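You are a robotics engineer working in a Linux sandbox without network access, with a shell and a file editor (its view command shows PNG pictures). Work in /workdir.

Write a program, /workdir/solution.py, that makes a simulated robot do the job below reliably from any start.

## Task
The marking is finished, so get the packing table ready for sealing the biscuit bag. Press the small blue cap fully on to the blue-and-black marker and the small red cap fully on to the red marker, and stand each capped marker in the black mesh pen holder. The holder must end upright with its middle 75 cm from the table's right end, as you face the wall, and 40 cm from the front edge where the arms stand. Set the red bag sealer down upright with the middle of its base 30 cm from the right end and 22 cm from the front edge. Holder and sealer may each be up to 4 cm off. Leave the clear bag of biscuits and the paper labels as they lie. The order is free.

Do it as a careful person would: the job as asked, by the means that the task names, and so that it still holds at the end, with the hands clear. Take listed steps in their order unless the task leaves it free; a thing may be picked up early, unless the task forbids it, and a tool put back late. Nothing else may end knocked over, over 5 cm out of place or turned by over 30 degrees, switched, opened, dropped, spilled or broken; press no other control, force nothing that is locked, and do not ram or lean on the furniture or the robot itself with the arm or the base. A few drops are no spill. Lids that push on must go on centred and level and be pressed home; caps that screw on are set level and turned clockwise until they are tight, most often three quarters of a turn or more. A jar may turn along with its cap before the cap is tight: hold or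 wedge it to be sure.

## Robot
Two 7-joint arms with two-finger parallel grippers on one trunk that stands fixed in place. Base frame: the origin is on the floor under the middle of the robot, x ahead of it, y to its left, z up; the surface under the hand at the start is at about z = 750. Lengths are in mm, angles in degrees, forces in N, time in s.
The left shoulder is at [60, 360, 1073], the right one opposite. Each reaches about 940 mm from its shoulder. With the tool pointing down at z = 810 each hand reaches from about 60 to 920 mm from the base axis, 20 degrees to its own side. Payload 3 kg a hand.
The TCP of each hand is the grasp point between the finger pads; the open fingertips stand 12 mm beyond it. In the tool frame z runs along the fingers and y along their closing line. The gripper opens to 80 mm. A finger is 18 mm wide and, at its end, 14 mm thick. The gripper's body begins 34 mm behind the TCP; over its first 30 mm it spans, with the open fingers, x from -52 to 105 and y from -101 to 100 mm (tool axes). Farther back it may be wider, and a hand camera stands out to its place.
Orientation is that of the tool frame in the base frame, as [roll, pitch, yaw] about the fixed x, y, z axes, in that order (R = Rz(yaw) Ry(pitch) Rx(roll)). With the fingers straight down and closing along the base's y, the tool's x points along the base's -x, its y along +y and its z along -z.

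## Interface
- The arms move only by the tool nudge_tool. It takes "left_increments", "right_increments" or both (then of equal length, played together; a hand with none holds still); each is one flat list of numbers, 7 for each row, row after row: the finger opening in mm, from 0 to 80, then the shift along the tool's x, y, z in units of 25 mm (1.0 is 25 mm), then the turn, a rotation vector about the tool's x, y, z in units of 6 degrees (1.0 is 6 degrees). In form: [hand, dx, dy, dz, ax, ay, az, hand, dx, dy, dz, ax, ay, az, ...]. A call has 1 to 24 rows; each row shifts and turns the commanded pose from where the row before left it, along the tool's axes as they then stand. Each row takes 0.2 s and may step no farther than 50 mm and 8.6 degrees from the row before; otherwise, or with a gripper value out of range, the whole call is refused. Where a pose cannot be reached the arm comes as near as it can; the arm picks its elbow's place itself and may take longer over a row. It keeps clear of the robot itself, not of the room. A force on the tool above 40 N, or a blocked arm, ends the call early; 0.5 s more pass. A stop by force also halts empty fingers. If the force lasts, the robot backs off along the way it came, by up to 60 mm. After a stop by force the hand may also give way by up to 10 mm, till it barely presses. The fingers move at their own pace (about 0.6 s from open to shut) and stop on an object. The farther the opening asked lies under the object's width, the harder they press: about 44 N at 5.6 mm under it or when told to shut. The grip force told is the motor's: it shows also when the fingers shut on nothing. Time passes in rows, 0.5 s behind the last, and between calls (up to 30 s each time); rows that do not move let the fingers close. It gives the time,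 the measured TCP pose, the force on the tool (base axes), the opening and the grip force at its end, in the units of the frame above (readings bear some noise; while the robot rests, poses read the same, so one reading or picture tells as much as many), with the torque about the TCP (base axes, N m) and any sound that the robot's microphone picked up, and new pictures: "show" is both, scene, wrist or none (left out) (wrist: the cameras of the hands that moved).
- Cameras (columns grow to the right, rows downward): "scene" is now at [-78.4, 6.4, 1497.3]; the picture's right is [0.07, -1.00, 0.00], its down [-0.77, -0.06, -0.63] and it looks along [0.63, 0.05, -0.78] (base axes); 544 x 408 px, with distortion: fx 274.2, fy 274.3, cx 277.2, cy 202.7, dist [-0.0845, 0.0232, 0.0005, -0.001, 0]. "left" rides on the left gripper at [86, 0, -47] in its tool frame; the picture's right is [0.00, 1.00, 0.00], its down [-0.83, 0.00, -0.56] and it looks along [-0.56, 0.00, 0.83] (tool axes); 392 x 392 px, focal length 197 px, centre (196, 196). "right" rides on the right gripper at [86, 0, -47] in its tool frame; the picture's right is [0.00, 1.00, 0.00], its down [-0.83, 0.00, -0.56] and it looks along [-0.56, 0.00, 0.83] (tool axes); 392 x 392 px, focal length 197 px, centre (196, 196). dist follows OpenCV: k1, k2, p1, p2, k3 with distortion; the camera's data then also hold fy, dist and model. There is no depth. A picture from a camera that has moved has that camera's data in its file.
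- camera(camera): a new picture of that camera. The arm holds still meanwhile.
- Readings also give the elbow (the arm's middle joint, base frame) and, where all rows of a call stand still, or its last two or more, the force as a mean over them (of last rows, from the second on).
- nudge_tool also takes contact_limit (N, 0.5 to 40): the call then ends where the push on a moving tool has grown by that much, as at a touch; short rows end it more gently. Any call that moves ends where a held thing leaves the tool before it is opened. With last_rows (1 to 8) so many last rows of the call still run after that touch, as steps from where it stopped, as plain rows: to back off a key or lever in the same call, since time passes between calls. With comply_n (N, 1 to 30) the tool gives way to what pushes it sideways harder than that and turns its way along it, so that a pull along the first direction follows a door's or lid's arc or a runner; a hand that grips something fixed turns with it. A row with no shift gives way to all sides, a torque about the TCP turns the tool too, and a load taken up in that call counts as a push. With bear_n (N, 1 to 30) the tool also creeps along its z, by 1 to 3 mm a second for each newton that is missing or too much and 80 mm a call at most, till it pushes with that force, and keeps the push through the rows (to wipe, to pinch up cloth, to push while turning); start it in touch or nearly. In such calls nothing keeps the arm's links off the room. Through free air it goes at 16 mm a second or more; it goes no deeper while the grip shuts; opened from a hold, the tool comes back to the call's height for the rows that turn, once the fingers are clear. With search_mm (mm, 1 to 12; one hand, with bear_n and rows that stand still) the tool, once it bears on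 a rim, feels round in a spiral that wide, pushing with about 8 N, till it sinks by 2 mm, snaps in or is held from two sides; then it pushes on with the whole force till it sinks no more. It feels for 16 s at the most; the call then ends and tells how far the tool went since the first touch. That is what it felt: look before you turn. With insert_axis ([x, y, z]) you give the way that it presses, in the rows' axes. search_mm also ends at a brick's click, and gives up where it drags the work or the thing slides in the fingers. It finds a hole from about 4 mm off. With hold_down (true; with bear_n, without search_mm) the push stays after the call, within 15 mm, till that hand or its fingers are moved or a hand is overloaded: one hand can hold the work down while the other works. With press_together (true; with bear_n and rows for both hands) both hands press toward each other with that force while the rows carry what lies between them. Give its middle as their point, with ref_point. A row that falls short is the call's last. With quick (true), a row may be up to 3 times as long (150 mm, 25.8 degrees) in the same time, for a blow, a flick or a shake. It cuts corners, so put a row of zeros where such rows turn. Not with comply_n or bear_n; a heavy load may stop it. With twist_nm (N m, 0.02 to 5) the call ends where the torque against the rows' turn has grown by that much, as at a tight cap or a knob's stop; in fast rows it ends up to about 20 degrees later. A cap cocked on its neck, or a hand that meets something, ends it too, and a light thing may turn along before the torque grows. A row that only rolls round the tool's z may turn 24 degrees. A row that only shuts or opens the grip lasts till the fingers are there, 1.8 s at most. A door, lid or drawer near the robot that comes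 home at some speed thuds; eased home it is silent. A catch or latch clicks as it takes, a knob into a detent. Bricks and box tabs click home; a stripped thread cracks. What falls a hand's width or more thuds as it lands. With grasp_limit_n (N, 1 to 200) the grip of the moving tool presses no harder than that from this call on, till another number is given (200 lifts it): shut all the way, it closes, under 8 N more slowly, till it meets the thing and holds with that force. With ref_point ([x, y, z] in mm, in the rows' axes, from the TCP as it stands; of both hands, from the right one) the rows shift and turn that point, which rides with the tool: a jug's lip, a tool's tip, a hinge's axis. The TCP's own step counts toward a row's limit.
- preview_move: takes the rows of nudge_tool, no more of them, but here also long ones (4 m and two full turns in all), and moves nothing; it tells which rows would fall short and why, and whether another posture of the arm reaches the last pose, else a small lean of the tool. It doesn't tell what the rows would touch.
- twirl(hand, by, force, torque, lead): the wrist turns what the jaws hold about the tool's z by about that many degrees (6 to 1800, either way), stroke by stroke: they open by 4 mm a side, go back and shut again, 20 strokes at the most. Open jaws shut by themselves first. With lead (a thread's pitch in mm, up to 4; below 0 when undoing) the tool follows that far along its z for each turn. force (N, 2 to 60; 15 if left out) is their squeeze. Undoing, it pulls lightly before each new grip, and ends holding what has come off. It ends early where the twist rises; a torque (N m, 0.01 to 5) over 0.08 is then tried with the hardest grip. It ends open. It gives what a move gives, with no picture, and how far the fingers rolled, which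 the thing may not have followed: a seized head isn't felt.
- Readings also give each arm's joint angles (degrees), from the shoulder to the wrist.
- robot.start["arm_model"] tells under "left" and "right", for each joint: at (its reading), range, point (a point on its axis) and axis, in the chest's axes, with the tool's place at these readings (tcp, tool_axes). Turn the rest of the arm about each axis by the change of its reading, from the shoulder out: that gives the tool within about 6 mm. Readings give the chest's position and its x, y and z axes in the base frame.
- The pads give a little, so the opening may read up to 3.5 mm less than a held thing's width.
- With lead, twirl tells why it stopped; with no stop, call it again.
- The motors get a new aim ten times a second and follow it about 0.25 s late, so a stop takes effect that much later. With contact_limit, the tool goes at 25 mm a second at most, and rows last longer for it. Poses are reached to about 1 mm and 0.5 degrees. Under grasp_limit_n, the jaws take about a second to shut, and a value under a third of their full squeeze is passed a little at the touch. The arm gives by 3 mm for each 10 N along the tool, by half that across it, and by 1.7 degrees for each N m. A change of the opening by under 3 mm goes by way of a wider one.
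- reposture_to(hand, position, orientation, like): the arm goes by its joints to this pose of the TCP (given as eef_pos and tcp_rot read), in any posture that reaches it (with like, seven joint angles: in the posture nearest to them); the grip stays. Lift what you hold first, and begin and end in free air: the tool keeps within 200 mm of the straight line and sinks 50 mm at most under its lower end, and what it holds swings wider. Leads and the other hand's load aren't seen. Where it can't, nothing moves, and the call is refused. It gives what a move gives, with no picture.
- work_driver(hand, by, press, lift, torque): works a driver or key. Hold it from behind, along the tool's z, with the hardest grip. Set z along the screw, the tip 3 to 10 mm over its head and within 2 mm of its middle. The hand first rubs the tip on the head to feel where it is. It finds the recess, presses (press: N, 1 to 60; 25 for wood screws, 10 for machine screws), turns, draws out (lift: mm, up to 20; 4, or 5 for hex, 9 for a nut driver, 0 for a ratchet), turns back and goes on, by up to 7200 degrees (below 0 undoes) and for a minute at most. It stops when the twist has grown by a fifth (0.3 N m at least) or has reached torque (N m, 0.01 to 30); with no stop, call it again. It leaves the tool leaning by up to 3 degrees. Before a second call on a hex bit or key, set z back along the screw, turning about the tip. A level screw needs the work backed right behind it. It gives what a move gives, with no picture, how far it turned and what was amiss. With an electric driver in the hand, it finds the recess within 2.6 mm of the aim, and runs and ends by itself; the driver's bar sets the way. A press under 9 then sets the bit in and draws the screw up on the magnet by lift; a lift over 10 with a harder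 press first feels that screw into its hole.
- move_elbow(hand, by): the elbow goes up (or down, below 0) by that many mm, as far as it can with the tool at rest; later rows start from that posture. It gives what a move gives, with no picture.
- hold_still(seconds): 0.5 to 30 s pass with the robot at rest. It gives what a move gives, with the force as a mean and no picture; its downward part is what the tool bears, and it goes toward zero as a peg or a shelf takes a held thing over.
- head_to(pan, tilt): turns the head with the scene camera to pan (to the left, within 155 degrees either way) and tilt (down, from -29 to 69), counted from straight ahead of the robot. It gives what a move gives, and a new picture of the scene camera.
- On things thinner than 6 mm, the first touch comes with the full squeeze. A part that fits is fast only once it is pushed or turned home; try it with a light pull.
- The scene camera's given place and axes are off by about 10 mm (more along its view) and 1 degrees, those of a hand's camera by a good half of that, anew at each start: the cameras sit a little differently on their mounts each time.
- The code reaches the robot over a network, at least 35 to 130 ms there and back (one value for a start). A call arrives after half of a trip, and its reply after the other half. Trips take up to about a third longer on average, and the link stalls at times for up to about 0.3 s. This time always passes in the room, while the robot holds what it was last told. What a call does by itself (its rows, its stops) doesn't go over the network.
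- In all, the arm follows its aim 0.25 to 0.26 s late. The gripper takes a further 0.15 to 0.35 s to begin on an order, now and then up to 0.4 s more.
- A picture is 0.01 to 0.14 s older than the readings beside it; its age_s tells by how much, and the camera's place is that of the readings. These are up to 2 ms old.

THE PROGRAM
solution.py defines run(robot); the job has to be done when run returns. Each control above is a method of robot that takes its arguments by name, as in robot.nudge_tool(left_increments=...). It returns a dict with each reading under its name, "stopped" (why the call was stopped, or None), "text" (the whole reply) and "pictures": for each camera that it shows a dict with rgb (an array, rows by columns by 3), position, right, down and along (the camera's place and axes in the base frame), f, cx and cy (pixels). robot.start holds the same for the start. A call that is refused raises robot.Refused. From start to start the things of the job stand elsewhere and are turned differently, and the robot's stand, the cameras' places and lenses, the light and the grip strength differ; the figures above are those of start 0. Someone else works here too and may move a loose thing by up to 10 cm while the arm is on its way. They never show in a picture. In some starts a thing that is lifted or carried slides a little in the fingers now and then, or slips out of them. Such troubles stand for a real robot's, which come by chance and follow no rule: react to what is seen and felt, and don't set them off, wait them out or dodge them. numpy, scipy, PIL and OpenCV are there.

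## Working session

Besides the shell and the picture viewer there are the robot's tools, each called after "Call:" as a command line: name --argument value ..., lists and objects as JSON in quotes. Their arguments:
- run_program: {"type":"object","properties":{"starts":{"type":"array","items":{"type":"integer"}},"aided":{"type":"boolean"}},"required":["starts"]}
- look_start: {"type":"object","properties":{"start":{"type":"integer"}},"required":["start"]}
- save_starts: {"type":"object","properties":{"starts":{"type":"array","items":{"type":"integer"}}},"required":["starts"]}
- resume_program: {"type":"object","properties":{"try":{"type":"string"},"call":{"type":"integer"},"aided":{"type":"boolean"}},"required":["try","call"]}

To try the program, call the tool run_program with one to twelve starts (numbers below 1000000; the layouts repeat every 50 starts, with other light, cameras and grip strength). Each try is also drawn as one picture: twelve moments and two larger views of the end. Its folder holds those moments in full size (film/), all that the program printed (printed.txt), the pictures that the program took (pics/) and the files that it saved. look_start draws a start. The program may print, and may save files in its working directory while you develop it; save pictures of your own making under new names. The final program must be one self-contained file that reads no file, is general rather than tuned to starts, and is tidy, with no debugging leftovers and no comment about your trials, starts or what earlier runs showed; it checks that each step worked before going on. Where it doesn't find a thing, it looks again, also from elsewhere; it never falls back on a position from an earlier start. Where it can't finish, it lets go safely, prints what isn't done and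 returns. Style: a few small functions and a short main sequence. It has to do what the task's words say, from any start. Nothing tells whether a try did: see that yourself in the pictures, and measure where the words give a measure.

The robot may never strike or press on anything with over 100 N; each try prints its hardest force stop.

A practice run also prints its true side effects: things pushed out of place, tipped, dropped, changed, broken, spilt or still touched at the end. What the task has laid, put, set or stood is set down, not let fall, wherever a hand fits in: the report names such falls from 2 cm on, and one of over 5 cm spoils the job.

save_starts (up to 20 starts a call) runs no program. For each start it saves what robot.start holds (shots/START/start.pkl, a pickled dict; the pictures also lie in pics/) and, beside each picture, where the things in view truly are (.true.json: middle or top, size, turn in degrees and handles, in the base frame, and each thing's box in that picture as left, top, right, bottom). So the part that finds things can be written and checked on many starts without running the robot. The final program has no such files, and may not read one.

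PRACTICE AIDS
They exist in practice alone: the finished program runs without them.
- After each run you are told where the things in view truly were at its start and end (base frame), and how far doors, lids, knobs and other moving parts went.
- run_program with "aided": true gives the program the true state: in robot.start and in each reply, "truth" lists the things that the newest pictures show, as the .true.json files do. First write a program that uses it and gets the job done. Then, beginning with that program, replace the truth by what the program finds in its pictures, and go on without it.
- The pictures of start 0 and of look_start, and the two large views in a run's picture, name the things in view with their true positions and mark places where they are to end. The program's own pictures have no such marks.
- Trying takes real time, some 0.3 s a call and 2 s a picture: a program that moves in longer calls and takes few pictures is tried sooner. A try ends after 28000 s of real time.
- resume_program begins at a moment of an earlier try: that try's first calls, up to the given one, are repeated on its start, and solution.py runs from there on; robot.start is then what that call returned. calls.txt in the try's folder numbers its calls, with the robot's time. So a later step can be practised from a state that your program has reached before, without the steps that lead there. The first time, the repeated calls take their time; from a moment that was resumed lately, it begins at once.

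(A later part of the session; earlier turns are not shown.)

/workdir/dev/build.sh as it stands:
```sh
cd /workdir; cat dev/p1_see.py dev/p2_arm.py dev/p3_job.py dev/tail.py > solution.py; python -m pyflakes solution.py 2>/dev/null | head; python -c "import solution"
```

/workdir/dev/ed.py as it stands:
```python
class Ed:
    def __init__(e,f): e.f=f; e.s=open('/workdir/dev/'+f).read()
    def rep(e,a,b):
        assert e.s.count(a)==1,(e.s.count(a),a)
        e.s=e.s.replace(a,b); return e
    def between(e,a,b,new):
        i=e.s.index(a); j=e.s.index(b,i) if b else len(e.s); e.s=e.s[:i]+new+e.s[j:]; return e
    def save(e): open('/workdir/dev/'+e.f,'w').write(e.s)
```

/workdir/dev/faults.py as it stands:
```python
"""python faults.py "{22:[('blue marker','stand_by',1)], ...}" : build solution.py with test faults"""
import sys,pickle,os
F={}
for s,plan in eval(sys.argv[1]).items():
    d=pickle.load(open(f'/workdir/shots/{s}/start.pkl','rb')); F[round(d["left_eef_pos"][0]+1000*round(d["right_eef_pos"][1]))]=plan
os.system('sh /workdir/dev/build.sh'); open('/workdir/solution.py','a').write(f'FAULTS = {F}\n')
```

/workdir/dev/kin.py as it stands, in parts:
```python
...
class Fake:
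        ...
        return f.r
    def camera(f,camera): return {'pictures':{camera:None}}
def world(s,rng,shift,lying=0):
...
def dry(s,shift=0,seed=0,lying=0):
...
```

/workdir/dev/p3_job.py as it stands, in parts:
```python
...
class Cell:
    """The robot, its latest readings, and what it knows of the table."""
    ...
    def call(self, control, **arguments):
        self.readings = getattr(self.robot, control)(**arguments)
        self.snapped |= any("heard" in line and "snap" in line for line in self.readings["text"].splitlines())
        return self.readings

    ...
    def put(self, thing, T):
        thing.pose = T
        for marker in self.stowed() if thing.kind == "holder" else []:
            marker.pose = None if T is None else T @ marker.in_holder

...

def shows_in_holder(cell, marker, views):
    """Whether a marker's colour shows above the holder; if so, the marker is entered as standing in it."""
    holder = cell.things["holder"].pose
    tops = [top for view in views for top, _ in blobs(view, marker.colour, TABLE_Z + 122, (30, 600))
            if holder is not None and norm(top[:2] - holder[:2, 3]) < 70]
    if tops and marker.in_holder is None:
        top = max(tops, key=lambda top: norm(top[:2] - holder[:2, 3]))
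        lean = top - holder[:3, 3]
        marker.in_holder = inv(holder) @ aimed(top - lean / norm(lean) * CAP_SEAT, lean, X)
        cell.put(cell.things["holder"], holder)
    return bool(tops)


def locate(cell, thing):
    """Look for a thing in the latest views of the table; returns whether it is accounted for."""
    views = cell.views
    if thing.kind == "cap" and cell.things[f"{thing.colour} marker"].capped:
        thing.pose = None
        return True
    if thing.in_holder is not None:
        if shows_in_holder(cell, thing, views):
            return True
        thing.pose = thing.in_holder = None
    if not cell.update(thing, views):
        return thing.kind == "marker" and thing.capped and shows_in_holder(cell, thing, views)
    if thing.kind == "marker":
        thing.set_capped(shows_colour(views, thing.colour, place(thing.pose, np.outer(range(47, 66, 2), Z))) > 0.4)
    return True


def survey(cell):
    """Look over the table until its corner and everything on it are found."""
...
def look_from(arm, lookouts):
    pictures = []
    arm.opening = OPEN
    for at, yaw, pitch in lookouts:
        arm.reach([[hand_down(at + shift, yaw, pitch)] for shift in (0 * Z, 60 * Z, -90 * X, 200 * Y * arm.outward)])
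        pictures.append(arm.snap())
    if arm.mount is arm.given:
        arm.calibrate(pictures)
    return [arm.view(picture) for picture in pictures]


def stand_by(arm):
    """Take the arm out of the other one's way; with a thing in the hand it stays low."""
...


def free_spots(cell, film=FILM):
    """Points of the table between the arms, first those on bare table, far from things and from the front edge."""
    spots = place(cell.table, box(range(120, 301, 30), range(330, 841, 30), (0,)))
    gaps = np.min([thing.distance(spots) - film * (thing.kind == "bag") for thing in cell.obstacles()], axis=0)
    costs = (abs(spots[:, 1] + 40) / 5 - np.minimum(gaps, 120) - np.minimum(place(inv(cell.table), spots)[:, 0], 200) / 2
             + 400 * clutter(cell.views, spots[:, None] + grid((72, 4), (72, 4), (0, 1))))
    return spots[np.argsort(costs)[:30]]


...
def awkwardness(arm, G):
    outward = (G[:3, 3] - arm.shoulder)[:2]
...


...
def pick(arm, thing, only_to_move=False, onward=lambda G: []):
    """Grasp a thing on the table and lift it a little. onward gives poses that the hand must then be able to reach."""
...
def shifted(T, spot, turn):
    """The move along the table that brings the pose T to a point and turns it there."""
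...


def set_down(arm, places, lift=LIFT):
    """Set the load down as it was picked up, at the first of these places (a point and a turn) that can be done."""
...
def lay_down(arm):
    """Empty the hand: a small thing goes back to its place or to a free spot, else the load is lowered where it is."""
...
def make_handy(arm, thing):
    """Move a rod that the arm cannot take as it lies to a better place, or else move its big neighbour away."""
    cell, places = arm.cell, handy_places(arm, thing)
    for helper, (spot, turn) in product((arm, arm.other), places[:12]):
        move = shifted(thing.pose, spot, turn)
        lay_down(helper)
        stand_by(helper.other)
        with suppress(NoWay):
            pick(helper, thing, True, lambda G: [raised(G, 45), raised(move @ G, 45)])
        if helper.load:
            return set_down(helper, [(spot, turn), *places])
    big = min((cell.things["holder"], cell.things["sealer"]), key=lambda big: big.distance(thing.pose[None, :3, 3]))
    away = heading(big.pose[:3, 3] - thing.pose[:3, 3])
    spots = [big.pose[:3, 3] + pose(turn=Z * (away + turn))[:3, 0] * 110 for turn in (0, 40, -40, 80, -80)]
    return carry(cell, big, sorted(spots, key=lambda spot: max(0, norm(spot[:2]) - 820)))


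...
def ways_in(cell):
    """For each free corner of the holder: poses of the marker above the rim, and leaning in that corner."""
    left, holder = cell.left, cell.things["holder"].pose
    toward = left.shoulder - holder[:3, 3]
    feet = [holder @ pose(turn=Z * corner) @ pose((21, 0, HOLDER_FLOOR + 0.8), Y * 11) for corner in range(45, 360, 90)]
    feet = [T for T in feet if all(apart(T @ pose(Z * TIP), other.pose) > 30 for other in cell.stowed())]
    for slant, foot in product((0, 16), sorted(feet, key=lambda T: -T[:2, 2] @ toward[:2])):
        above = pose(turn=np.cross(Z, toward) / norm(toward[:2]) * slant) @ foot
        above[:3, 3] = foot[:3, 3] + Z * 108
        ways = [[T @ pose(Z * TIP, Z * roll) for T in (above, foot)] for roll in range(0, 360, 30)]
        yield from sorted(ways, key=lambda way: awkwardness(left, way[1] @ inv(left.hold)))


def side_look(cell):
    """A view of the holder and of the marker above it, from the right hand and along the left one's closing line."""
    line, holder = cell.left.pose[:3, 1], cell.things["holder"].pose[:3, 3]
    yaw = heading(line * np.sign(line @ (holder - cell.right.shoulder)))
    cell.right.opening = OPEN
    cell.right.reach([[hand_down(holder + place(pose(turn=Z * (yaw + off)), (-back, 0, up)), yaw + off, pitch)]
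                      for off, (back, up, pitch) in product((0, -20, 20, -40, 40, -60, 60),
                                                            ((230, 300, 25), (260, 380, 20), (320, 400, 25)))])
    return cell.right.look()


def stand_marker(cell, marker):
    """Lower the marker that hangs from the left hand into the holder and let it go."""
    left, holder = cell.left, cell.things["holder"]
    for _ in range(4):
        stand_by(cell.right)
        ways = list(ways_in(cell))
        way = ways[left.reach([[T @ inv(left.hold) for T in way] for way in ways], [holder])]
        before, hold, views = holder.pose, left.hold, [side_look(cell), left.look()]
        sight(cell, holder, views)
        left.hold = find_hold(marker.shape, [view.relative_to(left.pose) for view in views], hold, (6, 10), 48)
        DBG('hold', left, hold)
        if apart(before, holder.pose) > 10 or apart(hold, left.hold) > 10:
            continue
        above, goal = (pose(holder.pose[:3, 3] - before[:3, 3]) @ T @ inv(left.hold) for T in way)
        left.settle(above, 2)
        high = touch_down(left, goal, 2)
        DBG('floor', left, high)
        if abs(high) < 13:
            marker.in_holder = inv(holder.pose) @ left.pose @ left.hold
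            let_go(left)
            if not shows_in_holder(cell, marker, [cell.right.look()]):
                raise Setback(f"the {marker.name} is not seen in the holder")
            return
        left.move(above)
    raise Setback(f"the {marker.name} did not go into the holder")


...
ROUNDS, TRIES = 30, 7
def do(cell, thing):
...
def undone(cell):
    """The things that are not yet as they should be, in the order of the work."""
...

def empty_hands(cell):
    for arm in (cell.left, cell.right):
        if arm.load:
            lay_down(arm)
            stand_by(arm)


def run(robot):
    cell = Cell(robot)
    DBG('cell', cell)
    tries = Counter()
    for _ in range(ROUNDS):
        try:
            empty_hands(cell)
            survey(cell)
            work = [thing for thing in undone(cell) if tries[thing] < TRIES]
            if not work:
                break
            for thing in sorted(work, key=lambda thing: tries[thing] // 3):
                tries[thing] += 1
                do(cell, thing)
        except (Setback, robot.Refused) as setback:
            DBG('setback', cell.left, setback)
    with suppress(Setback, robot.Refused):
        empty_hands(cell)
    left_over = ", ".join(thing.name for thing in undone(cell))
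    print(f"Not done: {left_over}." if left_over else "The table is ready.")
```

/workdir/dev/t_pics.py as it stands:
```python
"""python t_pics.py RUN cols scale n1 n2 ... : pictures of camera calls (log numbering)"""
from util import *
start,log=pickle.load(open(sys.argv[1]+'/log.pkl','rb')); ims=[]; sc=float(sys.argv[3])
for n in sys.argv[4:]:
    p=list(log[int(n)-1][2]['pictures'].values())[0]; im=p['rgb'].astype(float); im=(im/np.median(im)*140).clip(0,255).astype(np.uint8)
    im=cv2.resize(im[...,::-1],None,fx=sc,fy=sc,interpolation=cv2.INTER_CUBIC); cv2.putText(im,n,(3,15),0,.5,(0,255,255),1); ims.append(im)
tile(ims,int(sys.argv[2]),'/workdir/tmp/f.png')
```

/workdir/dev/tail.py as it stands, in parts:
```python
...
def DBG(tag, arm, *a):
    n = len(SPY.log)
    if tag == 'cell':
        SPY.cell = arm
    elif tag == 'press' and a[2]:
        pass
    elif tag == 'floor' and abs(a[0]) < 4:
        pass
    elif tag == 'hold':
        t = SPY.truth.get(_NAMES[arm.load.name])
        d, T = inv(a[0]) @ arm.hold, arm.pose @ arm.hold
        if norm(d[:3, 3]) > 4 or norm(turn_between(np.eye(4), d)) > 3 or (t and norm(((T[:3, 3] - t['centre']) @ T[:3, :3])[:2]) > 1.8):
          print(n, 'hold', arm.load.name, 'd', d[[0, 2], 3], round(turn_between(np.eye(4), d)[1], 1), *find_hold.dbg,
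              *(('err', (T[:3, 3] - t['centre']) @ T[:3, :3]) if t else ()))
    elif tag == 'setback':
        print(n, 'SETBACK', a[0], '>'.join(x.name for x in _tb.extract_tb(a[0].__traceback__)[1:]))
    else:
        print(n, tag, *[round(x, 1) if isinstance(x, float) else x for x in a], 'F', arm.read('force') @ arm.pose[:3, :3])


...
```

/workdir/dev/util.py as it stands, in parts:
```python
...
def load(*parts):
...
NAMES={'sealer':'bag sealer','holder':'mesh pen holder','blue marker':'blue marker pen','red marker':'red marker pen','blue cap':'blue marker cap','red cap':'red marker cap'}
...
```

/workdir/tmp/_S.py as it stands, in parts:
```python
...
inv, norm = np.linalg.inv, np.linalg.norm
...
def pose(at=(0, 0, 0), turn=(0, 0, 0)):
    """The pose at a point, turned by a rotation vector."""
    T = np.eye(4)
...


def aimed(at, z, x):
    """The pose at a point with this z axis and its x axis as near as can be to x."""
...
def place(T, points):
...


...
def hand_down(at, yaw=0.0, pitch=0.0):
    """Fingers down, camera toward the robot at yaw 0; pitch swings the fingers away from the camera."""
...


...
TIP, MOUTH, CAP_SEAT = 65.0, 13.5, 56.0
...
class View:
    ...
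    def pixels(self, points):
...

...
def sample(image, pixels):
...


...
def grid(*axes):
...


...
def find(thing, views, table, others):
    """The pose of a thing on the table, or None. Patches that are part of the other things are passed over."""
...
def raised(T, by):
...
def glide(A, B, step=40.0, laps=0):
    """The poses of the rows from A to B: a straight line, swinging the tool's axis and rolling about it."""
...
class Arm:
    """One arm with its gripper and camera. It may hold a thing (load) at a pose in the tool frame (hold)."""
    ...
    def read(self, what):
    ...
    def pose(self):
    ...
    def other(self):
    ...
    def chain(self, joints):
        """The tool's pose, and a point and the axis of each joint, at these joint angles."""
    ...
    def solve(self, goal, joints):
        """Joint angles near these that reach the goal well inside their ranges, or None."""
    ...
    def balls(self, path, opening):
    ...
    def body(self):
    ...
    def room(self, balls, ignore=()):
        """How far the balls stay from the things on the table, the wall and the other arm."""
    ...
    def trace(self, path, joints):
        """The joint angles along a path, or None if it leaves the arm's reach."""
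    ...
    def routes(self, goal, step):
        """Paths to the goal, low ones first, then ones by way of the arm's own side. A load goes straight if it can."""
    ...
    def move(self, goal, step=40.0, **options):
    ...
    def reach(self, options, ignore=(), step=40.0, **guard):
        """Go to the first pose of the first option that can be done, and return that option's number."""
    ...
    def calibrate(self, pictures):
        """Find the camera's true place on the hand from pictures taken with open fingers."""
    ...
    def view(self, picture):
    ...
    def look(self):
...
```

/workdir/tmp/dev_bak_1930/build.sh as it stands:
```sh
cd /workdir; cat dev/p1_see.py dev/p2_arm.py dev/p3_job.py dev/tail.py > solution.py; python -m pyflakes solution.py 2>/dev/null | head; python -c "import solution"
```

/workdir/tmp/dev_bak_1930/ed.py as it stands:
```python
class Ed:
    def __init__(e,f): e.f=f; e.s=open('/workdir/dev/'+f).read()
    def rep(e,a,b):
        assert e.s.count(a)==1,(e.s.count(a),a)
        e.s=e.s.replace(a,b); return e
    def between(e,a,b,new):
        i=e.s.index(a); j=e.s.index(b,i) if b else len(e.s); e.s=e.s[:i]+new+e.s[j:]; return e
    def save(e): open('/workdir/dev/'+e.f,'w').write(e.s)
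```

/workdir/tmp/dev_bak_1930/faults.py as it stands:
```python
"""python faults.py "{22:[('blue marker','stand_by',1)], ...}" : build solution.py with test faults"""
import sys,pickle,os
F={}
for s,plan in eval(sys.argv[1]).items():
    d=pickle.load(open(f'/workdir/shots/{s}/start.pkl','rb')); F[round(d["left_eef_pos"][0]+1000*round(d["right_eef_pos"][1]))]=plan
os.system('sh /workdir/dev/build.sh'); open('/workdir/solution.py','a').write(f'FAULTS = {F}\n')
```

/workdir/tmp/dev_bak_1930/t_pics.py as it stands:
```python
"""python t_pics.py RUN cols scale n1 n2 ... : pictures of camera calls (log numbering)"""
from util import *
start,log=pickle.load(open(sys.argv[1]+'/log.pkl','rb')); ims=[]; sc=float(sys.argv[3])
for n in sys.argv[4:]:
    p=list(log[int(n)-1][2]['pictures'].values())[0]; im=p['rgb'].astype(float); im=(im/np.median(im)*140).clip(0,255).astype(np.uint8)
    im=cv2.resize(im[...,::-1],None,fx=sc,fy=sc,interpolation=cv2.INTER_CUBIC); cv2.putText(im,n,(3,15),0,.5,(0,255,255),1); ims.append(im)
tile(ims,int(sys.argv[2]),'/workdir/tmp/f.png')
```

```bash
cd /workdir/dev; export OMP_NUM_THREADS=1 OPENBLAS_NUM_THREADS=1; cat > tmp_a.py <<'E'
import kin,time,traceback,sys
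S=kin.S; old=S.Arm.plan
def plan(self,options,*a,**k):
    t=time.time(); r=None
    try:
        r=old(self,options,*a,**k); return r
    finally:
        if r is None or time.time()-t>2: print(self.side,'>'.join(x.name for x in traceback.extract_stack()[4:-2]),len(options),r and r[0],round(time.time()-t,1),flush=True)
S.Arm.plan=plan
hp=S.handy_places
def h(arm,th):
    t=time.time(); r=hp(arm,th); print('places',th.name,th.pose[:3,3]-arm.cell.table[:3,3],th.pose[:3,2],len(r),r[:2],round(time.time()-t,1),flush=True); return r
S.handy_places=h
kin.dry(*map(int,sys.argv[1:]))
E
timeout 100 python tmp_a.py 6 100 1 1 | cut -c1-250 | head -20
```

```text
left cap_marker>fetch>pick>approach 2 None 0.6
places blue cap [304.3 784.1   4.9] [ 1.  -0.2  0. ] 65 [(array([510., 220., 750.]), 180), (array([510., 220., 750.]), -150)] 11.5
left cap_marker>fetch><lambda>>make_handy>pick>approach 8 None 1.0
left cap_marker>meet 1 None 0.0
left cap_marker>meet 1 None 0.0
left cap_marker>fetch>stand_by 8 None 28.5
left look_from 4 None 14.7
left look_from 4 None 15.2
```

```bash
cd /workdir/dev; export OMP_NUM_THREADS=1 OPENBLAS_NUM_THREADS=1; cat > tmp_b.py <<'E'
import kin,time,traceback,sys,numpy as np
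S=kin.S; old=S.Arm.plan
def plan(self,options,*a,**k):
    try: return old(self,options,*a,**k)
    except S.NoWay:
        if 'stand_by' in [x.name for x in traceback.extract_stack()]:
            print(self.pose[:3,3],self.read('tcp_rot'),self.read('joint angles'),self.room(self.body()),self.room(self.body(),[self.other]),self.other.pose[:3,3],self.other.read('tcp_rot'))
            for path in list(self.routes(options[0][0],40))[:16]:
                q=self.read('joint angles'); n=0
                for T in path:
                    q2=self.solve(T,q)
                    if q2 is None: break
                    q=q2; n+=1
                print(n,len(path),q,round(self.room(self.balls(path,26))))
            sys.exit()
        raise
S.Arm.plan=plan
kin.dry(*map(int,sys.argv[1:]))
E
timeout 100 python tmp_b.py 6 100 1 1 | cut -c1-250 | head -20
```

```text
[671.1 175.5 946.8] [-165.9   66.9  159.5] [ -36.    28.4   52.   120.8  148.8   22.2 -174.6] 47.62016223170108 47.62016223170108 [ 573.2  -61.9 1050. ] [-180.    25.  -123.5]
6 15 [ -66.1   41.4   99.3  118.6  106.5  -23.2 -139.8] 76
15 56 [ -64.7   30.6   87.4  108.9  154.5  -19.2 -109.1] 76
4 11 [ -63.    39.7   87.5  120.3  118.3  -24.1 -156.5] 65
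6 52 [ -50.2   33.2   66.3  118.5  154.5    6.4 -146.4] 50
6 17 [ -67.9   31.    98.   117.2  111.9  -11.7 -136.9] 76
16 58 [ -65.9   31.7   91.6  106.3  150.3  -23.7 -104.8] 76
7 19 [ -64.8   42.1  103.9  112.5  107.5  -24.9 -139.4] 76
13 60 [ -65.7   35.7   98.8  105.8  134.2  -24.1 -115.7] 76
8 23 [ -62.9   39.5  105.1  106.   109.8  -23.1 -138.9] 75
8 64 [ -62.9   39.5  105.1  106.   109.8  -23.1 -138.9] 75
7 25 [ -64.    38.   104.5  107.7  109.1  -20.8 -136.9] 76
7 66 [ -64.    38.   104.5  107.7  109.1  -20.8 -136.9] 76
7 31 [ -66.1   33.4  102.4  110.   111.6  -15.4 -136.2] 76
7 72 [ -66.1   33.4  102.4  110.   111.6  -15.4 -136.2] 76
12 21 [-114.5   43.9  131.8  143.2  141.9  -17.3 -170.7] 76
13 62 [-120.7   44.5  133.2  147.7  155.    -6.  -162.5] 76
```

```bash
cd /workdir/dev; export OMP_NUM_THREADS=1 OPENBLAS_NUM_THREADS=1; python - <<'E'
from util import *
for pat in ('01[789]_*','020_*'):
  Q={'left':[],'right':[]}
  for run in sorted(glob.glob('../runs/'+pat)):
    start,log=pickle.load(open(run+'/log.pkl','rb'))
    for n,k,r in log:
        if n=='nudge_tool' and isinstance(r,dict):
            for h in Q: Q[h].append(r[h+'_joint angles'])
  for h in Q: print(pat,h,np.min(Q[h],0),np.max(Q[h],0))
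E
```

```text
01[789]_* left [-113.6  -33.2   -7.3   29.4  -52.2    6.9  -67.5] [ 29.4  69.9 119.4 147.2  60.3  94.1  50.9]
01[789]_* right [-151.9  -56.1  -24.1   49.7  -49.    -6.2 -140.9] [ 49.6  70.8 135.4 157.2  78.3 106.1  82.4]
020_* left [ -86.5  -81.5  -48.3   59.  -100.8  -24.9 -200.6] [ 64.1  67.8 127.5 156.3 108.2  99.1  99.5]
020_* right [-141.   -49.8  -19.6   66.3  -57.4   10.9 -181.8] [ 48.2  59.3 153.2 148.9  81.4 103.5  97.3]
```

```bash
cd /workdir/dev; export OMP_NUM_THREADS=1 OPENBLAS_NUM_THREADS=1; cat > tmp_e.py <<'E'
from ed import Ed
e=Ed('p3_job.py')
e.rep('''def free_spots(''','''def withdraw(arm):
    """Take the empty hand high up on its own side, and the arm back into its usual posture."""
    home = hand_down((520, 330 * arm.outward, 1200))
    try:
        arm.reach([[home]])
    except NoWay:
        arm.move(raised(arm.pose, home[2, 3] - arm.pose[2, 3]), 5, contact_limit=6)
    arm.cell.call("reposture_to", hand=arm.side, position=home[:3, 3].tolist(), orientation=[180, 0, 180],
                  like=arm.model["at"].tolist())


def free_spots(''')
e.between('''    for helper, (spot, turn) in product((arm, arm.other), places[:12]):''','''    big = min(''','''    for wanted, helper in product([places[:1], places[4:5], []] if places else [], (arm, arm.other)):
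        moves = [np.eye(4)] + [shifted(thing.pose, *place) for place in wanted]
        lay_down(helper)
        stand_by(helper.other)
        with suppress(NoWay):
            pick(helper, thing, True, lambda G: [raised(move @ G, 45) for move in moves])
        if helper.load:
            return set_down(helper, places)
''')
e.between('''    for slant, foot in product((0, 16)''','''def side_look''','''    ways = []
    for slant, foot, roll in product((0, 16), feet, range(0, 360, 30)):
        above = pose(turn=np.cross(Z, toward) / norm(toward[:2]) * slant) @ foot
        above[:3, 3] = foot[:3, 3] + Z * 108
        way = [T @ pose(Z * TIP, Z * roll) for T in (above, foot)]
        ways.append((slant + awkwardness(left, way[1] @ inv(left.hold)), way))
    return [way for _, way in sorted(ways, key=lambda pair: pair[0])]


''')
e.rep('ways = list(ways_in(cell))','ways = ways_in(cell)')
e.between('def empty_hands(cell):',None,'''def recover(cell):
    for arm in (cell.left, cell.right):
        lay_down(arm)
        with suppress(cell.robot.Refused):
            withdraw(arm)


def run(robot):
    cell, tries, troubled = Cell(robot), Counter(), False
    DBG('cell', cell)
    for _ in range(ROUNDS):
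        try:
            if troubled:
                recover(cell)
                troubled = False
            survey(cell)
            work = [thing for thing in undone(cell) if tries[thing] < TRIES]
            if not work:
                break
            for thing in sorted(work, key=lambda thing: tries[thing] // 3):
                tries[thing] += 1
                do(cell, thing)
        except (Setback, robot.Refused) as setback:
            DBG('setback', cell.left, setback)
            troubled = True
    if troubled:
        with suppress(Setback, robot.Refused):
            recover(cell)
    left_over = ", ".join(thing.name for thing in undone(cell))
    print(f"Not done: {left_over}." if left_over else "The table is ready.")
''')
e.save()
Ed('kin.py').rep('''    def camera(f,camera)''','''    def reposture_to(f,hand,position,orientation,like):
        f.r=dict(f.r); arm=getattr(f.cell,hand); T=S.hand_down(position); q=np.array(like)
        q=arm.trace(S.glide(arm.chain(q)[0],T),q)[-1]
        f.r[hand+'_eef_pos']=position; f.r[hand+'_tcp_rot']=orientation; f.r[hand+'_joint angles']=q; return f.r
    def camera(f,camera)''').save()
E
python tmp_e.py; sh build.sh; (timeout 560 python kin.py 6 20 100 1 1 > ../tmp/k1.txt &  timeout 560 python kin.py 0 20 100 2 1 > ../tmp/k2.txt; wait); cat ../tmp/k1.txt ../tmp/k2.txt | sed -E 's/\[[0-9]+, [0-9]+, [0-9]+\],? ?//g; s/The table is ready/OK/; s/np.str_//' | cut -c1-260
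```

```text
6 blue cap [304. 784.] -13  ['handy blue cap', 'OK.']  872 39s 
7 blue marker [ 63. 811.] 39 {('blue marker')} ['OK.']  484 7s 
8 blue marker [105. 796.] 27  ['OK.']  604 10s 
9 blue cap [299. 697.] -144  ['handy blue cap', 'OK.']  696 27s 
10 blue cap [165. 763.] 86  ['OK.']  655 18s 
11 red marker [102. 416.] 39 {('red marker')} ['OK.']  505 7s 
12 blue marker [ 71. 702.] 179  ['OK.']  586 6s 
13 red marker [126. 421.] -105 {('red marker')} ['handy red marker', 'OK.']  559 19s 
14 blue marker [ 82. 793.] 60 {('blue marker')} ['OK.']  484 5s 
15 blue cap [189. 723.] 0  ['OK.']  656 9s 
16 blue marker [149. 726.] -145  ['OK.']  608 7s 
17 blue marker [138. 772.] -81 {('blue marker')} ['OK.']  469 6s 
18 red marker [141. 334.] -44  ['OK.']  593 8s 
19 red marker [210. 368.] 9  ['OK.']  586 7s 
0 blue marker [113. 761.] -162  ['OK.']  595 9s 
1 red marker [106. 425.] -173 {('red marker')} ['OK.']  527 9s 
2 blue marker [130. 715.] -107 {('blue marker')} ['OK.']  475 8s 
3 red marker [133. 371.] -42 {('red marker')} ['handy red marker', 'OK.']  552 21s 
4 blue cap [282. 696.] 4  ['OK.']  652 17s 
5 blue cap [262. 860.] 151  ['OK.']  630 11s 
6 blue cap [173. 834.] -39  ['OK.']  682 15s 
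7 blue marker [ 91. 697.] -0 {('blue marker')} ['handy blue marker', 'OK.']  527 18s 
8 red cap [244. 381.] 98  ['handy red cap', 'OK.']  830 22s 
9 blue cap [178. 727.] 50  ['OK.']  645 12s 
10 red marker [115. 461.] -156  ['OK.']  623 8s 
11 blue marker [ 75. 830.] -2 {('blue marker')} ['OK.']  467 5s 
12 blue marker [137. 749.] -91 {('blue marker')} ['OK.']  472 5s 
13 blue marker [ 87. 706.] 18  ['OK.']  588 9s 
14 blue marker [146. 779.] -62 {('blue marker')} ['OK.']  476 4s 
15 red cap [284. 504.] -45  ['SB no clear way for the left arm do>carry>stand_by>reach>plan', 'OK.']  730 23s [('left', array([ 778.,  204., 1030.]), array([  40.,   41.,  -43.,   77., -140.,  -24., -188.]), 'withdraw')]
16 red cap [296. 456.] 11  ['OK.']  637 8s 
17 blue cap [320. 724.] -34  ['OK.']  657 55s 
18 blue cap [177. 717.] 57  ['OK.']  614 10s 
19 blue marker [112. 765.] 92 {('blue marker')} ['OK.']  470 4s 
```

```bash
cd /workdir/dev; export OMP_NUM_THREADS=1 OPENBLAS_NUM_THREADS=1; python - <<'E'
from ed import Ed
Ed('tail.py').rep("if norm(d[:3, 3]) > 4 or","if arm.load.capped or norm(d[:3, 3]) > 4 or").save()
E
python faults.py "{24:[('blue marker','stand_marker>reach',0.2)], 23:[('blue cap','meet',0.3)]}"
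```

```text
(no output)
```

Call:
run_program --starts '[23,24,25,26]' --aided true

```text
start 23: the program ran to its end; ended at 612 s after 446 calls; force stops 0; side effects: none; picture: runs/021_start23/film.png
truly, at the start (base frame, mm): mesh pen holder middle [693.0, 219.0, 796.0], turned 114.0 degrees; packing table top [690.0, 50.0, 750.0], turned -90.0 degrees; blue marker pen middle [405.0, 130.0, 755.0], turned -90.0 degrees; red marker pen middle [535.0, -200.0, 755.0], turned -90.0 degrees; bag sealer middle [703.0, -344.0, 789.0], turned -97.0 degrees; sealer arm middle [712.0, -274.0, 919.0], turned to 0.1 degrees (shut 0.0, open 70.0); red marker cap middle [570.0, -150.0, 763.0], turned -90.0 degrees; sticky label middle [570.0, 237.0, 752.0], turned -59.0 degrees; blue marker cap middle [600.0, 150.0, 763.0], turned -90.0 degrees; pillow biscuit middle [544.0, -56.0, 755.0], turned -102.0 degrees; chocolate tart middle [560.0, -32.0, 766.0], turned -33.0 degrees; pillow biscuit middle [534.0, -6.0, 765.0], turned 32.0 degrees; pillow biscuit middle [534.0, -17.0, 755.0], turned -3.0 degrees; pillow biscuit middle [554.0, -10.0, 755.0], turned 20.0 degrees; pillow biscuit middle [584.0, -20.0, 755.0], turned -60.0 degrees; pillow biscuit middle [540.0, 16.0, 767.0], turned 23.0 degrees
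truly, at the end (base frame, mm): mesh pen holder middle [753.0, 132.0, 796.0], turned 113.0 degrees; packing table top [690.0, 50.0, 750.0], turned -90.0 degrees; blue marker pen middle [789.0, 118.0, 818.0], turned -161.0 degrees; red marker pen middle [739.0, 96.0, 818.0], turned -27.0 degrees; bag sealer middle [570.0, -330.0, 789.0], turned -97.0 degrees; sealer arm middle [579.0, -260.0, 920.0], turned to -0.0 degrees (shut 0.0, open 70.0); sticky label middle [570.0, 237.0, 752.0], turned -59.0 degrees; sealer timer dial middle [553.0, -457.0, 780.0], turned to 77.1 degrees (shut 0.0, open 270.0); red marker cap middle [733.0, 82.0, 872.0], turned -74.0 degrees; pillow biscuit middle [540.0, 16.0, 767.0], turned 23.0 degrees; pillow biscuit middle [544.0, -56.0, 755.0], turned -102.0 degrees; pillow biscuit middle [509.0, 21.0, 755.0], turned -69.0 degrees; chocolate tart middle [560.0, -32.0, 766.0], turned -33.0 degrees; blue marker cap middle [803.0, 112.0, 872.0], turned 90.0 degrees; pillow biscuit middle [527.0, 15.0, 755.0], turned 16.0 degrees; chocolate tart middle [554.0, 18.0, 756.0], turned -72.0 degrees
truly, parts that move: sealer arm turns from 0 (shut) to 70 (open) degrees: 0.1 at the start, -0 to 0.3 on the way, -0 at the end; sealer timer dial turns from 0 (shut) to 270 (open) degrees: 77.1 at the start, 77.1 to 77.1 on the way, 77.1 at the end; sealer switch pin slides from 0 (shut) to 5 (open) mm: -0 at the start, -0 to -0 on the way, -0 at the end
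42 FAULT ('blue cap', 'meet', 0.3)
42 SLID ('left', 'blue cap') [-0.3  0.   4.8] -> [-26.   11.7  67.1] w 0.0 z 822 down [0.  0.2 1. ] 90
42 SETBACK the blue cap slipped out of the fingers do>do>cap_marker>meet>reach>play
81 SLID ('left', 'blue cap') [-26.   11.7  67.1] -> [-0.4  0.1 12.5] w 9.2 z 788 down [-0.7  0.   0.7] 90
93 miss (0, 0) 22.2 F [-1.4 -0.6 -1. ]
99 miss (0, 2) 22.1 F [-1.3 -0.6 -0.4]
103 miss (0, -2) 22.3 F [-0.5 -0.7 -0.1]
114 miss (0, 0) 22.2 F [-0.3 -0.5 -1.5]
120 miss (1.8, 1) 21.9 F [-1.3  0.2 -0.2]
126 miss (-1.8, -1) 21.8 F [-0.  -0.1 -0. ]
132 miss (1.8, -1) 22.3 F [-0.8 -0.8 -0.9]
135 miss (-1.8, 1) 22.0 F [-0.8 -0.8 -0.2]
145 miss (0, 0) 21.9 F [-1.1 -0.8 -0.4]
151 miss (0, 3.8) 21.7 F [-0.6 -0.3 -1.2]
157 miss (0, -3.8) 21.9 F [-0.9 -0.3 -1.5]
158 SETBACK the blue cap did not go on do>do>cap_marker
200 SLID ('left', 'blue cap') [-0.4  0.1 12.5] -> [-0.2  0.2  6.1] w 8.9 z 784 down [0. 0. 1.] 88
212 SLID ('left', 'blue cap') [-0.2  0.2  6.1] -> [-0.2 -0.6 10.2] w 9.0 z 787 down [-0.5 -0.   0.8] 90
236 hold blue marker d [-1.4  0.7] 0.8 0.84 190 err [-0.4  0.1  0.7]
284 hold red marker d [-1.  -0.3] 0.0 0.99 172 err [-1.4  0.1  0.3]
The table is ready.
calls 311 pics 50 cpu 106

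start 24: the program ran to its end; ended at 317 s after 208 calls; force stops 0; side effects: none; picture: runs/021_start24/film.png
truly, at the start (base frame, mm): mesh pen holder middle [641.0, 243.0, 796.0], turned 148.0 degrees; packing table top [640.0, 100.0, 750.0], turned -90.0 degrees; blue marker pen middle [355.0, 180.0, 755.0], turned -90.0 degrees; red marker pen middle [485.0, -150.0, 755.0], turned -90.0 degrees; bag sealer middle [727.0, -267.0, 789.0], turned -70.0 degrees; sealer arm middle [702.0, -201.0, 920.0], turned to 0.0 degrees (shut 0.0, open 70.0); red marker cap middle [520.0, -100.0, 763.0], turned -90.0 degrees; pillow biscuit middle [494.0, -6.0, 755.0], turned -102.0 degrees; chocolate tart middle [510.0, 18.0, 766.0], turned -33.0 degrees; pillow biscuit middle [499.0, 14.0, 755.0], turned -68.0 degrees; blue marker cap middle [550.0, 200.0, 763.0], turned -90.0 degrees; pillow biscuit middle [534.0, 30.0, 755.0], turned -60.0 degrees; pillow biscuit middle [484.0, 44.0, 765.0], turned 32.0 degrees; pillow biscuit middle [484.0, 33.0, 755.0], turned -3.0 degrees; pillow biscuit middle [504.0, 40.0, 755.0], turned 20.0 degrees; pillow biscuit middle [522.0, 45.0, 755.0], turned -2.0 degrees
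truly, at the end (base frame, mm): mesh pen holder middle [699.0, 179.0, 796.0], turned 148.0 degrees; packing table top [640.0, 100.0, 750.0], turned -90.0 degrees; blue marker pen middle [708.0, 141.0, 822.0], turned -135.0 degrees; red marker pen middle [661.0, 171.0, 818.0], turned -26.0 degrees; bag sealer middle [523.0, -280.0, 789.0], turned -70.0 degrees; sealer arm middle [499.0, -214.0, 919.0], turned to 0.2 degrees (shut 0.0, open 70.0); red marker cap middle [647.0, 167.0, 872.0], turned -73.0 degrees; sticky label middle [519.0, 287.0, 752.0], turned -59.0 degrees; sealer timer dial middle [568.0, -400.0, 780.0], turned to 77.1 degrees (shut 0.0, open 270.0); pillow biscuit middle [490.0, 66.0, 767.0], turned 23.0 degrees; pillow biscuit middle [459.0, 71.0, 755.0], turned -69.0 degrees; chocolate tart middle [504.0, 68.0, 756.0], turned -72.0 degrees; pillow biscuit middle [477.0, 65.0, 755.0], turned 16.0 degrees; pillow biscuit middle [484.0, 44.0, 765.0], turned 32.0 degrees; pillow biscuit middle [482.0, 50.0, 755.0], turned 27.0 degrees; pillow biscuit middle [537.0, 54.0, 755.0], turned -52.0 degrees
truly, parts that move: sealer arm turns from 0 (shut) to 70 (open) degrees: 0 at the start, 0 to 0.2 on the way, 0.2 at the end; sealer timer dial turns from 0 (shut) to 270 (open) degrees: 77.1 at the start, 77.1 to 77.1 on the way, 77.1 at the end
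59 FAULT ('blue marker', 'stand_marker>reach', 0.2)
59 SLID ('left', 'blue marker') [-0.3  0.  60.3] -> [  3.5 136.4 125.5] w 0.3 z 940 down [-0.   0.7  0.7] 90
59 ['heard: thud, thud']
59 SETBACK the blue marker slipped out of the fingers do>do>stand_marker>reach>play
79 SLID ('left', 'blue marker') [  3.5 136.4 125.5] -> [41.   0.  37.4] w 9.6 z 786 down [-0.5 -0.   0.8] 90
84 hold blue marker d [ 0.  -0.4] -0.1 0.58 133 err [ 0.1  0.2 -4.6]
132 hold red marker d [-0.5 -0.4] 0.1 0.8 147 err [-0.1  0.1  0.2]
The table is ready.
calls 161 pics 33 cpu 28

start 25: the program ran to its end; ended at 264 s after 190 calls; force stops 0; side effects: none; picture: runs/021_start25/film.png
truly, at the start (base frame, mm): mesh pen holder middle [602.0, 327.0, 796.0], turned -33.0 degrees; packing table top [640.0, 50.0, 750.0], turned -90.0 degrees; blue marker pen middle [355.0, 130.0, 755.0], turned -90.0 degrees; red marker pen middle [485.0, -200.0, 755.0], turned -90.0 degrees; bag sealer middle [670.0, -323.0, 789.0], turned -92.0 degrees; sealer arm middle [672.0, -253.0, 920.0], turned to -0.0 degrees (shut 0.0, open 70.0); sticky label middle [520.0, 237.0, 752.0], turned -59.0 degrees; backing paper middle [520.0, 237.0, 750.0], turned -59.0 degrees; blue marker cap middle [550.0, 150.0, 763.0], turned -90.0 degrees; red marker cap middle [520.0, -150.0, 763.0], turned -90.0 degrees; pillow biscuit middle [490.0, 16.0, 767.0], turned 23.0 degrees; chocolate tart middle [504.0, 18.0, 756.0], turned -72.0 degrees; pillow biscuit middle [459.0, 21.0, 755.0], turned -69.0 degrees; pillow biscuit middle [477.0, 15.0, 755.0], turned 16.0 degrees; pillow biscuit middle [537.0, 4.0, 755.0], turned -52.0 degrees; pillow biscuit middle [484.0, -6.0, 765.0], turned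 32.0 degrees
truly, at the end (base frame, mm): mesh pen holder middle [698.0, 134.0, 796.0], turned -33.0 degrees; packing table top [640.0, 50.0, 750.0], turned -90.0 degrees; blue marker pen middle [661.0, 126.0, 818.0], turned 137.0 degrees; red marker pen middle [690.0, 171.0, 818.0], turned -27.0 degrees; bag sealer middle [518.0, -327.0, 789.0], turned -92.0 degrees; sealer arm middle [520.0, -257.0, 920.0], turned to 0.0 degrees (shut 0.0, open 70.0); red marker cap middle [687.0, 187.0, 871.0], turned -70.0 degrees; sticky label middle [520.0, 237.0, 752.0], turned -59.0 degrees; sealer timer dial middle [514.0, -455.0, 780.0], turned to 77.1 degrees (shut 0.0, open 270.0); pillow biscuit middle [490.0, 16.0, 767.0], turned 23.0 degrees; pillow biscuit middle [459.0, 21.0, 755.0], turned -69.0 degrees; chocolate tart middle [504.0, 18.0, 756.0], turned -72.0 degrees; pillow biscuit middle [477.0, 15.0, 755.0], turned 16.0 degrees; pillow biscuit middle [484.0, -6.0, 765.0], turned 32.0 degrees; chocolate tart middle [510.0, -32.0, 766.0], turned -33.0 degrees
truly, parts that move: sealer arm turns from 0 (shut) to 70 (open) degrees: -0 at the start, -0 to -0 on the way, 0 at the end; sealer timer dial turns from 0 (shut) to 270 (open) degrees: 77.1 at the start, 77.1 to 77.1 on the way, 77.1 at the end; sealer switch pin slides from 0 (shut) to 5 (open) mm: -0 at the start, -0 to -0 on the way, -0 at the end
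67 hold blue marker d [1.2 0.5] -0.0 0.99 177 err [ 1.9 -0.4  1.8]
115 hold red marker d [0.7 1. ] 0.1 0.85 156 err [1.9 0.3 1.6]
The table is ready.
calls 144 pics 28 cpu 24

start 26: the program ran to its end; ended at 291 s after 190 calls; force stops 0; side effects: none; picture: runs/021_start26/film.png
truly, at the start (base frame, mm): mesh pen holder middle [730.0, 246.0, 796.0], turned -115.0 degrees; packing table top [740.0, 50.0, 750.0], turned -90.0 degrees; blue marker pen middle [455.0, 130.0, 755.0], turned -90.0 degrees; red marker pen middle [585.0, -200.0, 755.0], turned -90.0 degrees; bag sealer middle [765.0, -213.0, 789.0], turned 99.0 degrees; sealer arm middle [776.0, -282.0, 919.0], turned to 0.2 degrees (shut 0.0, open 70.0); red marker cap middle [620.0, -150.0, 763.0], turned -90.0 degrees; pillow biscuit middle [594.0, -56.0, 755.0], turned -102.0 degrees; chocolate tart middle [610.0, -32.0, 766.0], turned -33.0 degrees; pillow biscuit middle [599.0, -36.0, 755.0], turned -68.0 degrees; sealer timer dial middle [744.0, -87.0, 780.0], turned to 77.1 degrees (shut 0.0, open 270.0); pillow biscuit middle [584.0, -6.0, 765.0], turned 32.0 degrees; pillow biscuit middle [584.0, -17.0, 755.0], turned -3.0 degrees; pillow biscuit middle [634.0, -20.0, 755.0], turned -60.0 degrees; pillow biscuit middle [604.0, -10.0, 755.0], turned 20.0 degrees; pillow biscuit middle [590.0, 16.0, 767.0], turned 23.0 degrees
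truly, at the end (base frame, mm): mesh pen holder middle [798.0, 135.0, 796.0], turned -115.0 degrees; packing table top [740.0, 50.0, 750.0], turned -90.0 degrees; blue marker pen middle [763.0, 122.0, 817.0], turned 174.0 degrees; red marker pen middle [786.0, 172.0, 818.0], turned -9.0 degrees; bag sealer middle [619.0, -307.0, 790.0], turned 100.0 degrees; sealer arm middle [635.0, -375.0, 921.0], turned to 0.3 degrees (shut 0.0, open 70.0); sealer timer dial middle [597.0, -181.0, 781.0], turned to 77.1 degrees (shut 0.0, open 270.0); sticky label middle [620.0, 237.0, 752.0], turned -59.0 degrees; red marker cap middle [779.0, 186.0, 872.0], turned -96.0 degrees; blue marker cap middle [747.0, 117.0, 871.0], turned -78.0 degrees; pillow biscuit middle [594.0, -56.0, 755.0], turned -102.0 degrees; chocolate tart middle [610.0, -32.0, 766.0], turned -33.0 degrees; pillow biscuit middle [559.0, 20.0, 755.0], turned -69.0 degrees; pillow biscuit middle [590.0, 16.0, 767.0], turned 23.0 degrees; pillow biscuit middle [634.0, -20.0, 755.0], turned -60.0 degrees
truly, parts that move: sealer arm turns from 0 (shut) to 70 (open) degrees: 0.2 at the start, -0 to 0.3 on the way, 0.3 at the end; sealer timer dial turns from 0 (shut) to 270 (open) degrees: 77.1 at the start, 77.1 to 77.1 on the way, 77.1 at the end; sealer switch pin slides from 0 (shut) to 5 (open) mm: -0 at the start, -0 to -0 on the way, -0 at the end
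63 hold blue marker d [2.5 0.4] -0.1 0.89 158 err [ 2.6 -0.4  2.2]
90 SLID ('left', 'red cap') [-0.   0.   5.7] -> [-0.   0.1  1.2] w 10.3 z 931 down [0.  0.7 0.7] 45
107 hold red marker d [1.6 0.3] 0.5 0.92 165 err [ 2.  -0.  -0.5]
113 SETBACK the red marker is not seen in the holder do>do>stand_marker
The table is ready.
calls 147 pics 33 cpu 28
```

```bash
cd /workdir/dev; export OMP_NUM_THREADS=1 OPENBLAS_NUM_THREADS=1; python - <<'E'
from util import *
start,log=pickle.load(open('../runs/021_start26/log.pkl','rb'))
print([(i+1,k['camera']) for i,(n,k,r) in enumerate(log[:130]) if n=='camera'][8:])
E
python t_pics.py ../runs/021_start26 3 1.3 106 107 113
```

```text
[(45, 'left'), (47, 'left'), (48, 'right'), (62, 'right'), (63, 'left'), (70, 'right'), (73, 'right'), (81, 'left'), (84, 'left'), (93, 'left'), (95, 'left'), (96, 'right'), (106, 'right'), (107, 'left'), (113, 'right'), (119, 'right'), (121, 'right'), (123, 'left'), (125, 'left'), (128, 'right')]
```

View /workdir/tmp/f.png

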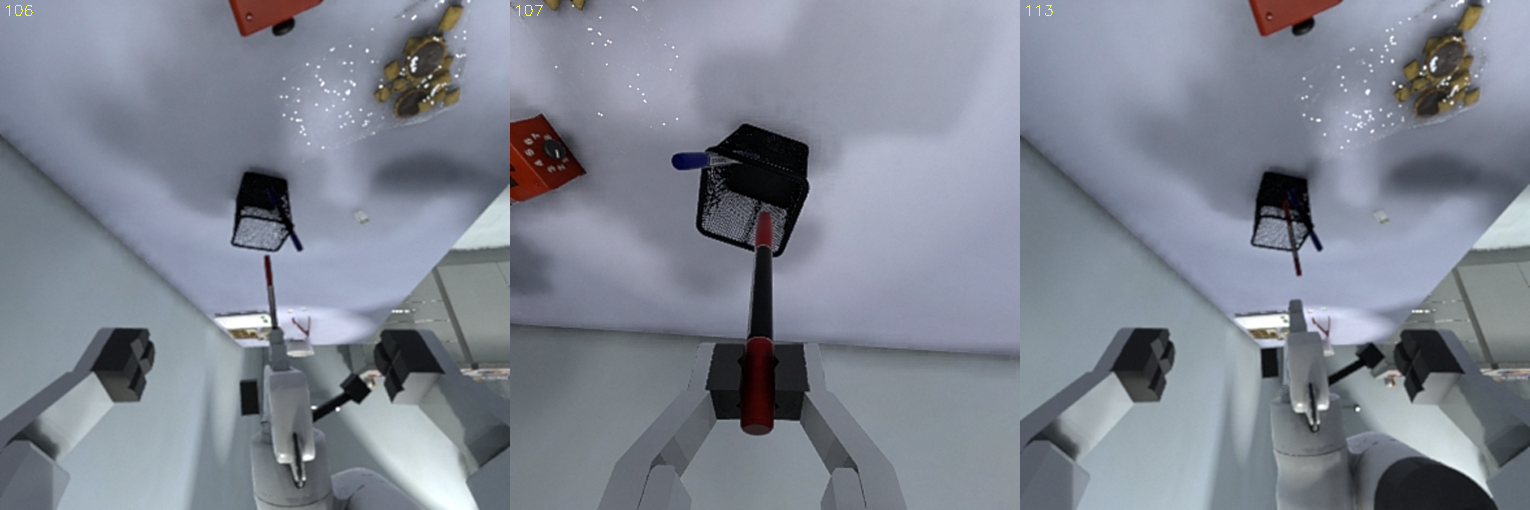

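```bash
cd /workdir/dev; export OMP_NUM_THREADS=1 OPENBLAS_NUM_THREADS=1; cat > tmp_e.py <<'E'
from ed import Ed
e=Ed('p3_job.py')
e.between('def shows_in_holder(','def locate(','''def shows_in_holder(cell, marker, views):
    """Whether two views agree on a marker's colour above the holder; if so, it is entered as standing in it."""
    holder = cell.things["holder"].pose
    if holder is None:
        return False
    points = grid((60, 3), (60, 3), (15, 3)) + Z * 118
    votes = sum(sample(view.patches[marker.colour] * view.clear, view.pixels(place(holder, points))) for view in views)
    shows_in_holder.dbg = round(float(votes.max()), 1), int((votes > 1.3).sum())
    if votes.max() > 1.3 and marker.in_holder is None:
        top = points[votes > votes.max() - 0.3].mean(axis=0)
        marker.in_holder = aimed(top * (1 - CAP_SEAT / norm(top)), top, X)
        cell.put(cell.things["holder"], holder)
    return votes.max() > 1.3


''').rep('[cell.right.look()]','[cell.right.look(), left.look()]').save()
E
python tmp_e.py; cat > t_in.py <<'E'
from util import *
S=load('p1_see','p2_arm','p3_job')
for run in sorted(glob.glob('../runs/'+sys.argv[1])):
    start,log=pickle.load(open(run+'/log.pkl','rb')); cell=S.Cell(types.SimpleNamespace(start=start))
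    cams=[(i,k['camera'],r) for i,(n,k,r) in enumerate(log) if n=='camera']
    for arm in (cell.right,cell.left): arm.calibrate([r['pictures'][arm.side] for i,c,r in cams if c==arm.side][:2])
    out=[]
    for sel in (cams[:4],cams[-4:]):
        V=[]
        for i,c,r in sel:
            cell.readings=[r2 for n,k,r2 in log[:i] if n=='nudge_tool'][-1]; V.append(getattr(cell,c).view(r['pictures'][c]))
        tr={t['name']:t for i,c,r in sel for t in r.get('truth') or []}
        h=cell.things['holder']; t=tr['mesh pen holder']; h.pose=S.pose((*t['centre'][:2],750),S.Z*t['yaw'])
        S.find(h,V,S.pose((300,-620,750)),[]); out.append(('H',float(h.dbg[0])))
        for c in ('blue','red'):
            m=cell.things[c+' marker']; m.in_holder=None; ok=S.shows_in_holder(cell,m,V); out.append(S.shows_in_holder.dbg)
            if ok and NAMES[c+' cap'] in tr: out.append(round(S.norm(S.place(m.pose,S.Z*56)-tr[NAMES[c+' cap']]['centre'])))
    print(run[8:],*out)
E
python t_in.py '0[12][1789]_*'
```

```text
Traceback (most recent call last):
  File "/workdir/dev/t_in.py", line 4, in <module>
    start,log=pickle.load(open(run+'/log.pkl','rb')); cell=S.Cell(types.SimpleNamespace(start=start))
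                          ~~~~^^^^^^^^^^^^^^^^^^^^^
FileNotFoundError: [Errno 2] No such file or directory: '../runs/011_start0/log.pkl'
```

```bash
cd /workdir/dev; export OMP_NUM_THREADS=1 OPENBLAS_NUM_THREADS=1; python t_in.py '01[789]_*' ; python t_in.py '021_*'
```

```text
017_start2 ('H', 1.0) (0.0, 0) (0.0, 0) ('H', 0.88) (2.0, 84) 5 (2.0, 24) 7
017_start3 ('H', 1.0) (0.0, 0) (0.0, 0) ('H', 1.0) (2.0, 102) 3 (2.0, 133) 2
017_start5 ('H', 0.96) (0.0, 0) (0.0, 0) ('H', 0.91) (2.0, 67) 3 (2.0, 137) 4
017_start8 ('H', 1.0) (0.0, 0) (0.0, 0) ('H', 0.99) (2.0, 107) 2 (3.0, 252) 1
018_start10 ('H', 1.0) (0.0, 0) (0.0, 0) ('H', 0.97) (1.0, 0) (2.0, 88) 2
018_start11 ('H', 0.99) (0.0, 0) (0.0, 0) ('H', 0.86) (1.0, 0) (2.0, 83) 3
018_start12 ('H', 0.91) (0.0, 0) (0.0, 0) ('H', 0.87) (2.0, 158) 7 (2.0, 99) 3
018_start13 ('H', 1.0) (0.0, 0) (0.0, 0) ('H', 0.87) (2.0, 117) 3 (3.0, 273) 4
018_start14 ('H', 1.0) (0.0, 0) (0.0, 0) ('H', 0.98) (2.0, 90) 4 (2.0, 22) 13
018_start16 ('H', 1.0) (0.0, 0) (0.0, 0) ('H', 0.9) (2.0, 96) 6 (2.0, 51) 8
018_start18 ('H', 1.0) (0.0, 0) (0.0, 0) ('H', 0.98) (2.0, 68) 3 (2.0, 59) 12
018_start9 ('H', 0.88) (0.0, 0) (0.0, 0) ('H', 0.88) (2.0, 82) 3 (1.0, 0)
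019_start14 ('H', 1.0) (0.0, 0) (0.0, 0) ('H', 0.98) (2.0, 75) 6 (2.0, 56) 5
019_start16 ('H', 1.0) (0.0, 0) (0.0, 0) ('H', 0.9) (2.0, 91) 5 (2.0, 12) 10
019_start19 ('H', 1.0) (0.0, 0) (0.0, 0) ('H', 0.87) (2.0, 56) 4 (2.0, 182) 5
019_start20 ('H', 1.0) (0.0, 0) (0.0, 0) ('H', 0.99) (2.0, 84) 4 (1.0, 0)
019_start21 ('H', 0.99) (0.0, 0) (0.0, 0) ('H', 0.94) (1.0, 0) (2.0, 106) 5
019_start38 ('H', 1.0) (0.0, 0) (0.0, 0) ('H', 0.97) (1.0, 0) (2.0, 83) 5
021_start23 ('H', 1.0) (0.0, 0) (0.0, 0) ('H', 0.98) (3.0, 224) 1 (3.0, 218) 1
021_start24 ('H', 1.0) (0.0, 0) (0.0, 0) ('H', 0.99) (2.0, 20) 106 (2.0, 154) 5
021_start25 ('H', 1.0) (0.0, 0) (0.0, 0) ('H', 0.98) (2.0, 14) 14 (2.0, 107) 4
021_start26 ('H', 1.0) (0.0, 0) (0.0, 0) ('H', 0.83) (2.0, 147) 6 (2.0, 117) 3
```

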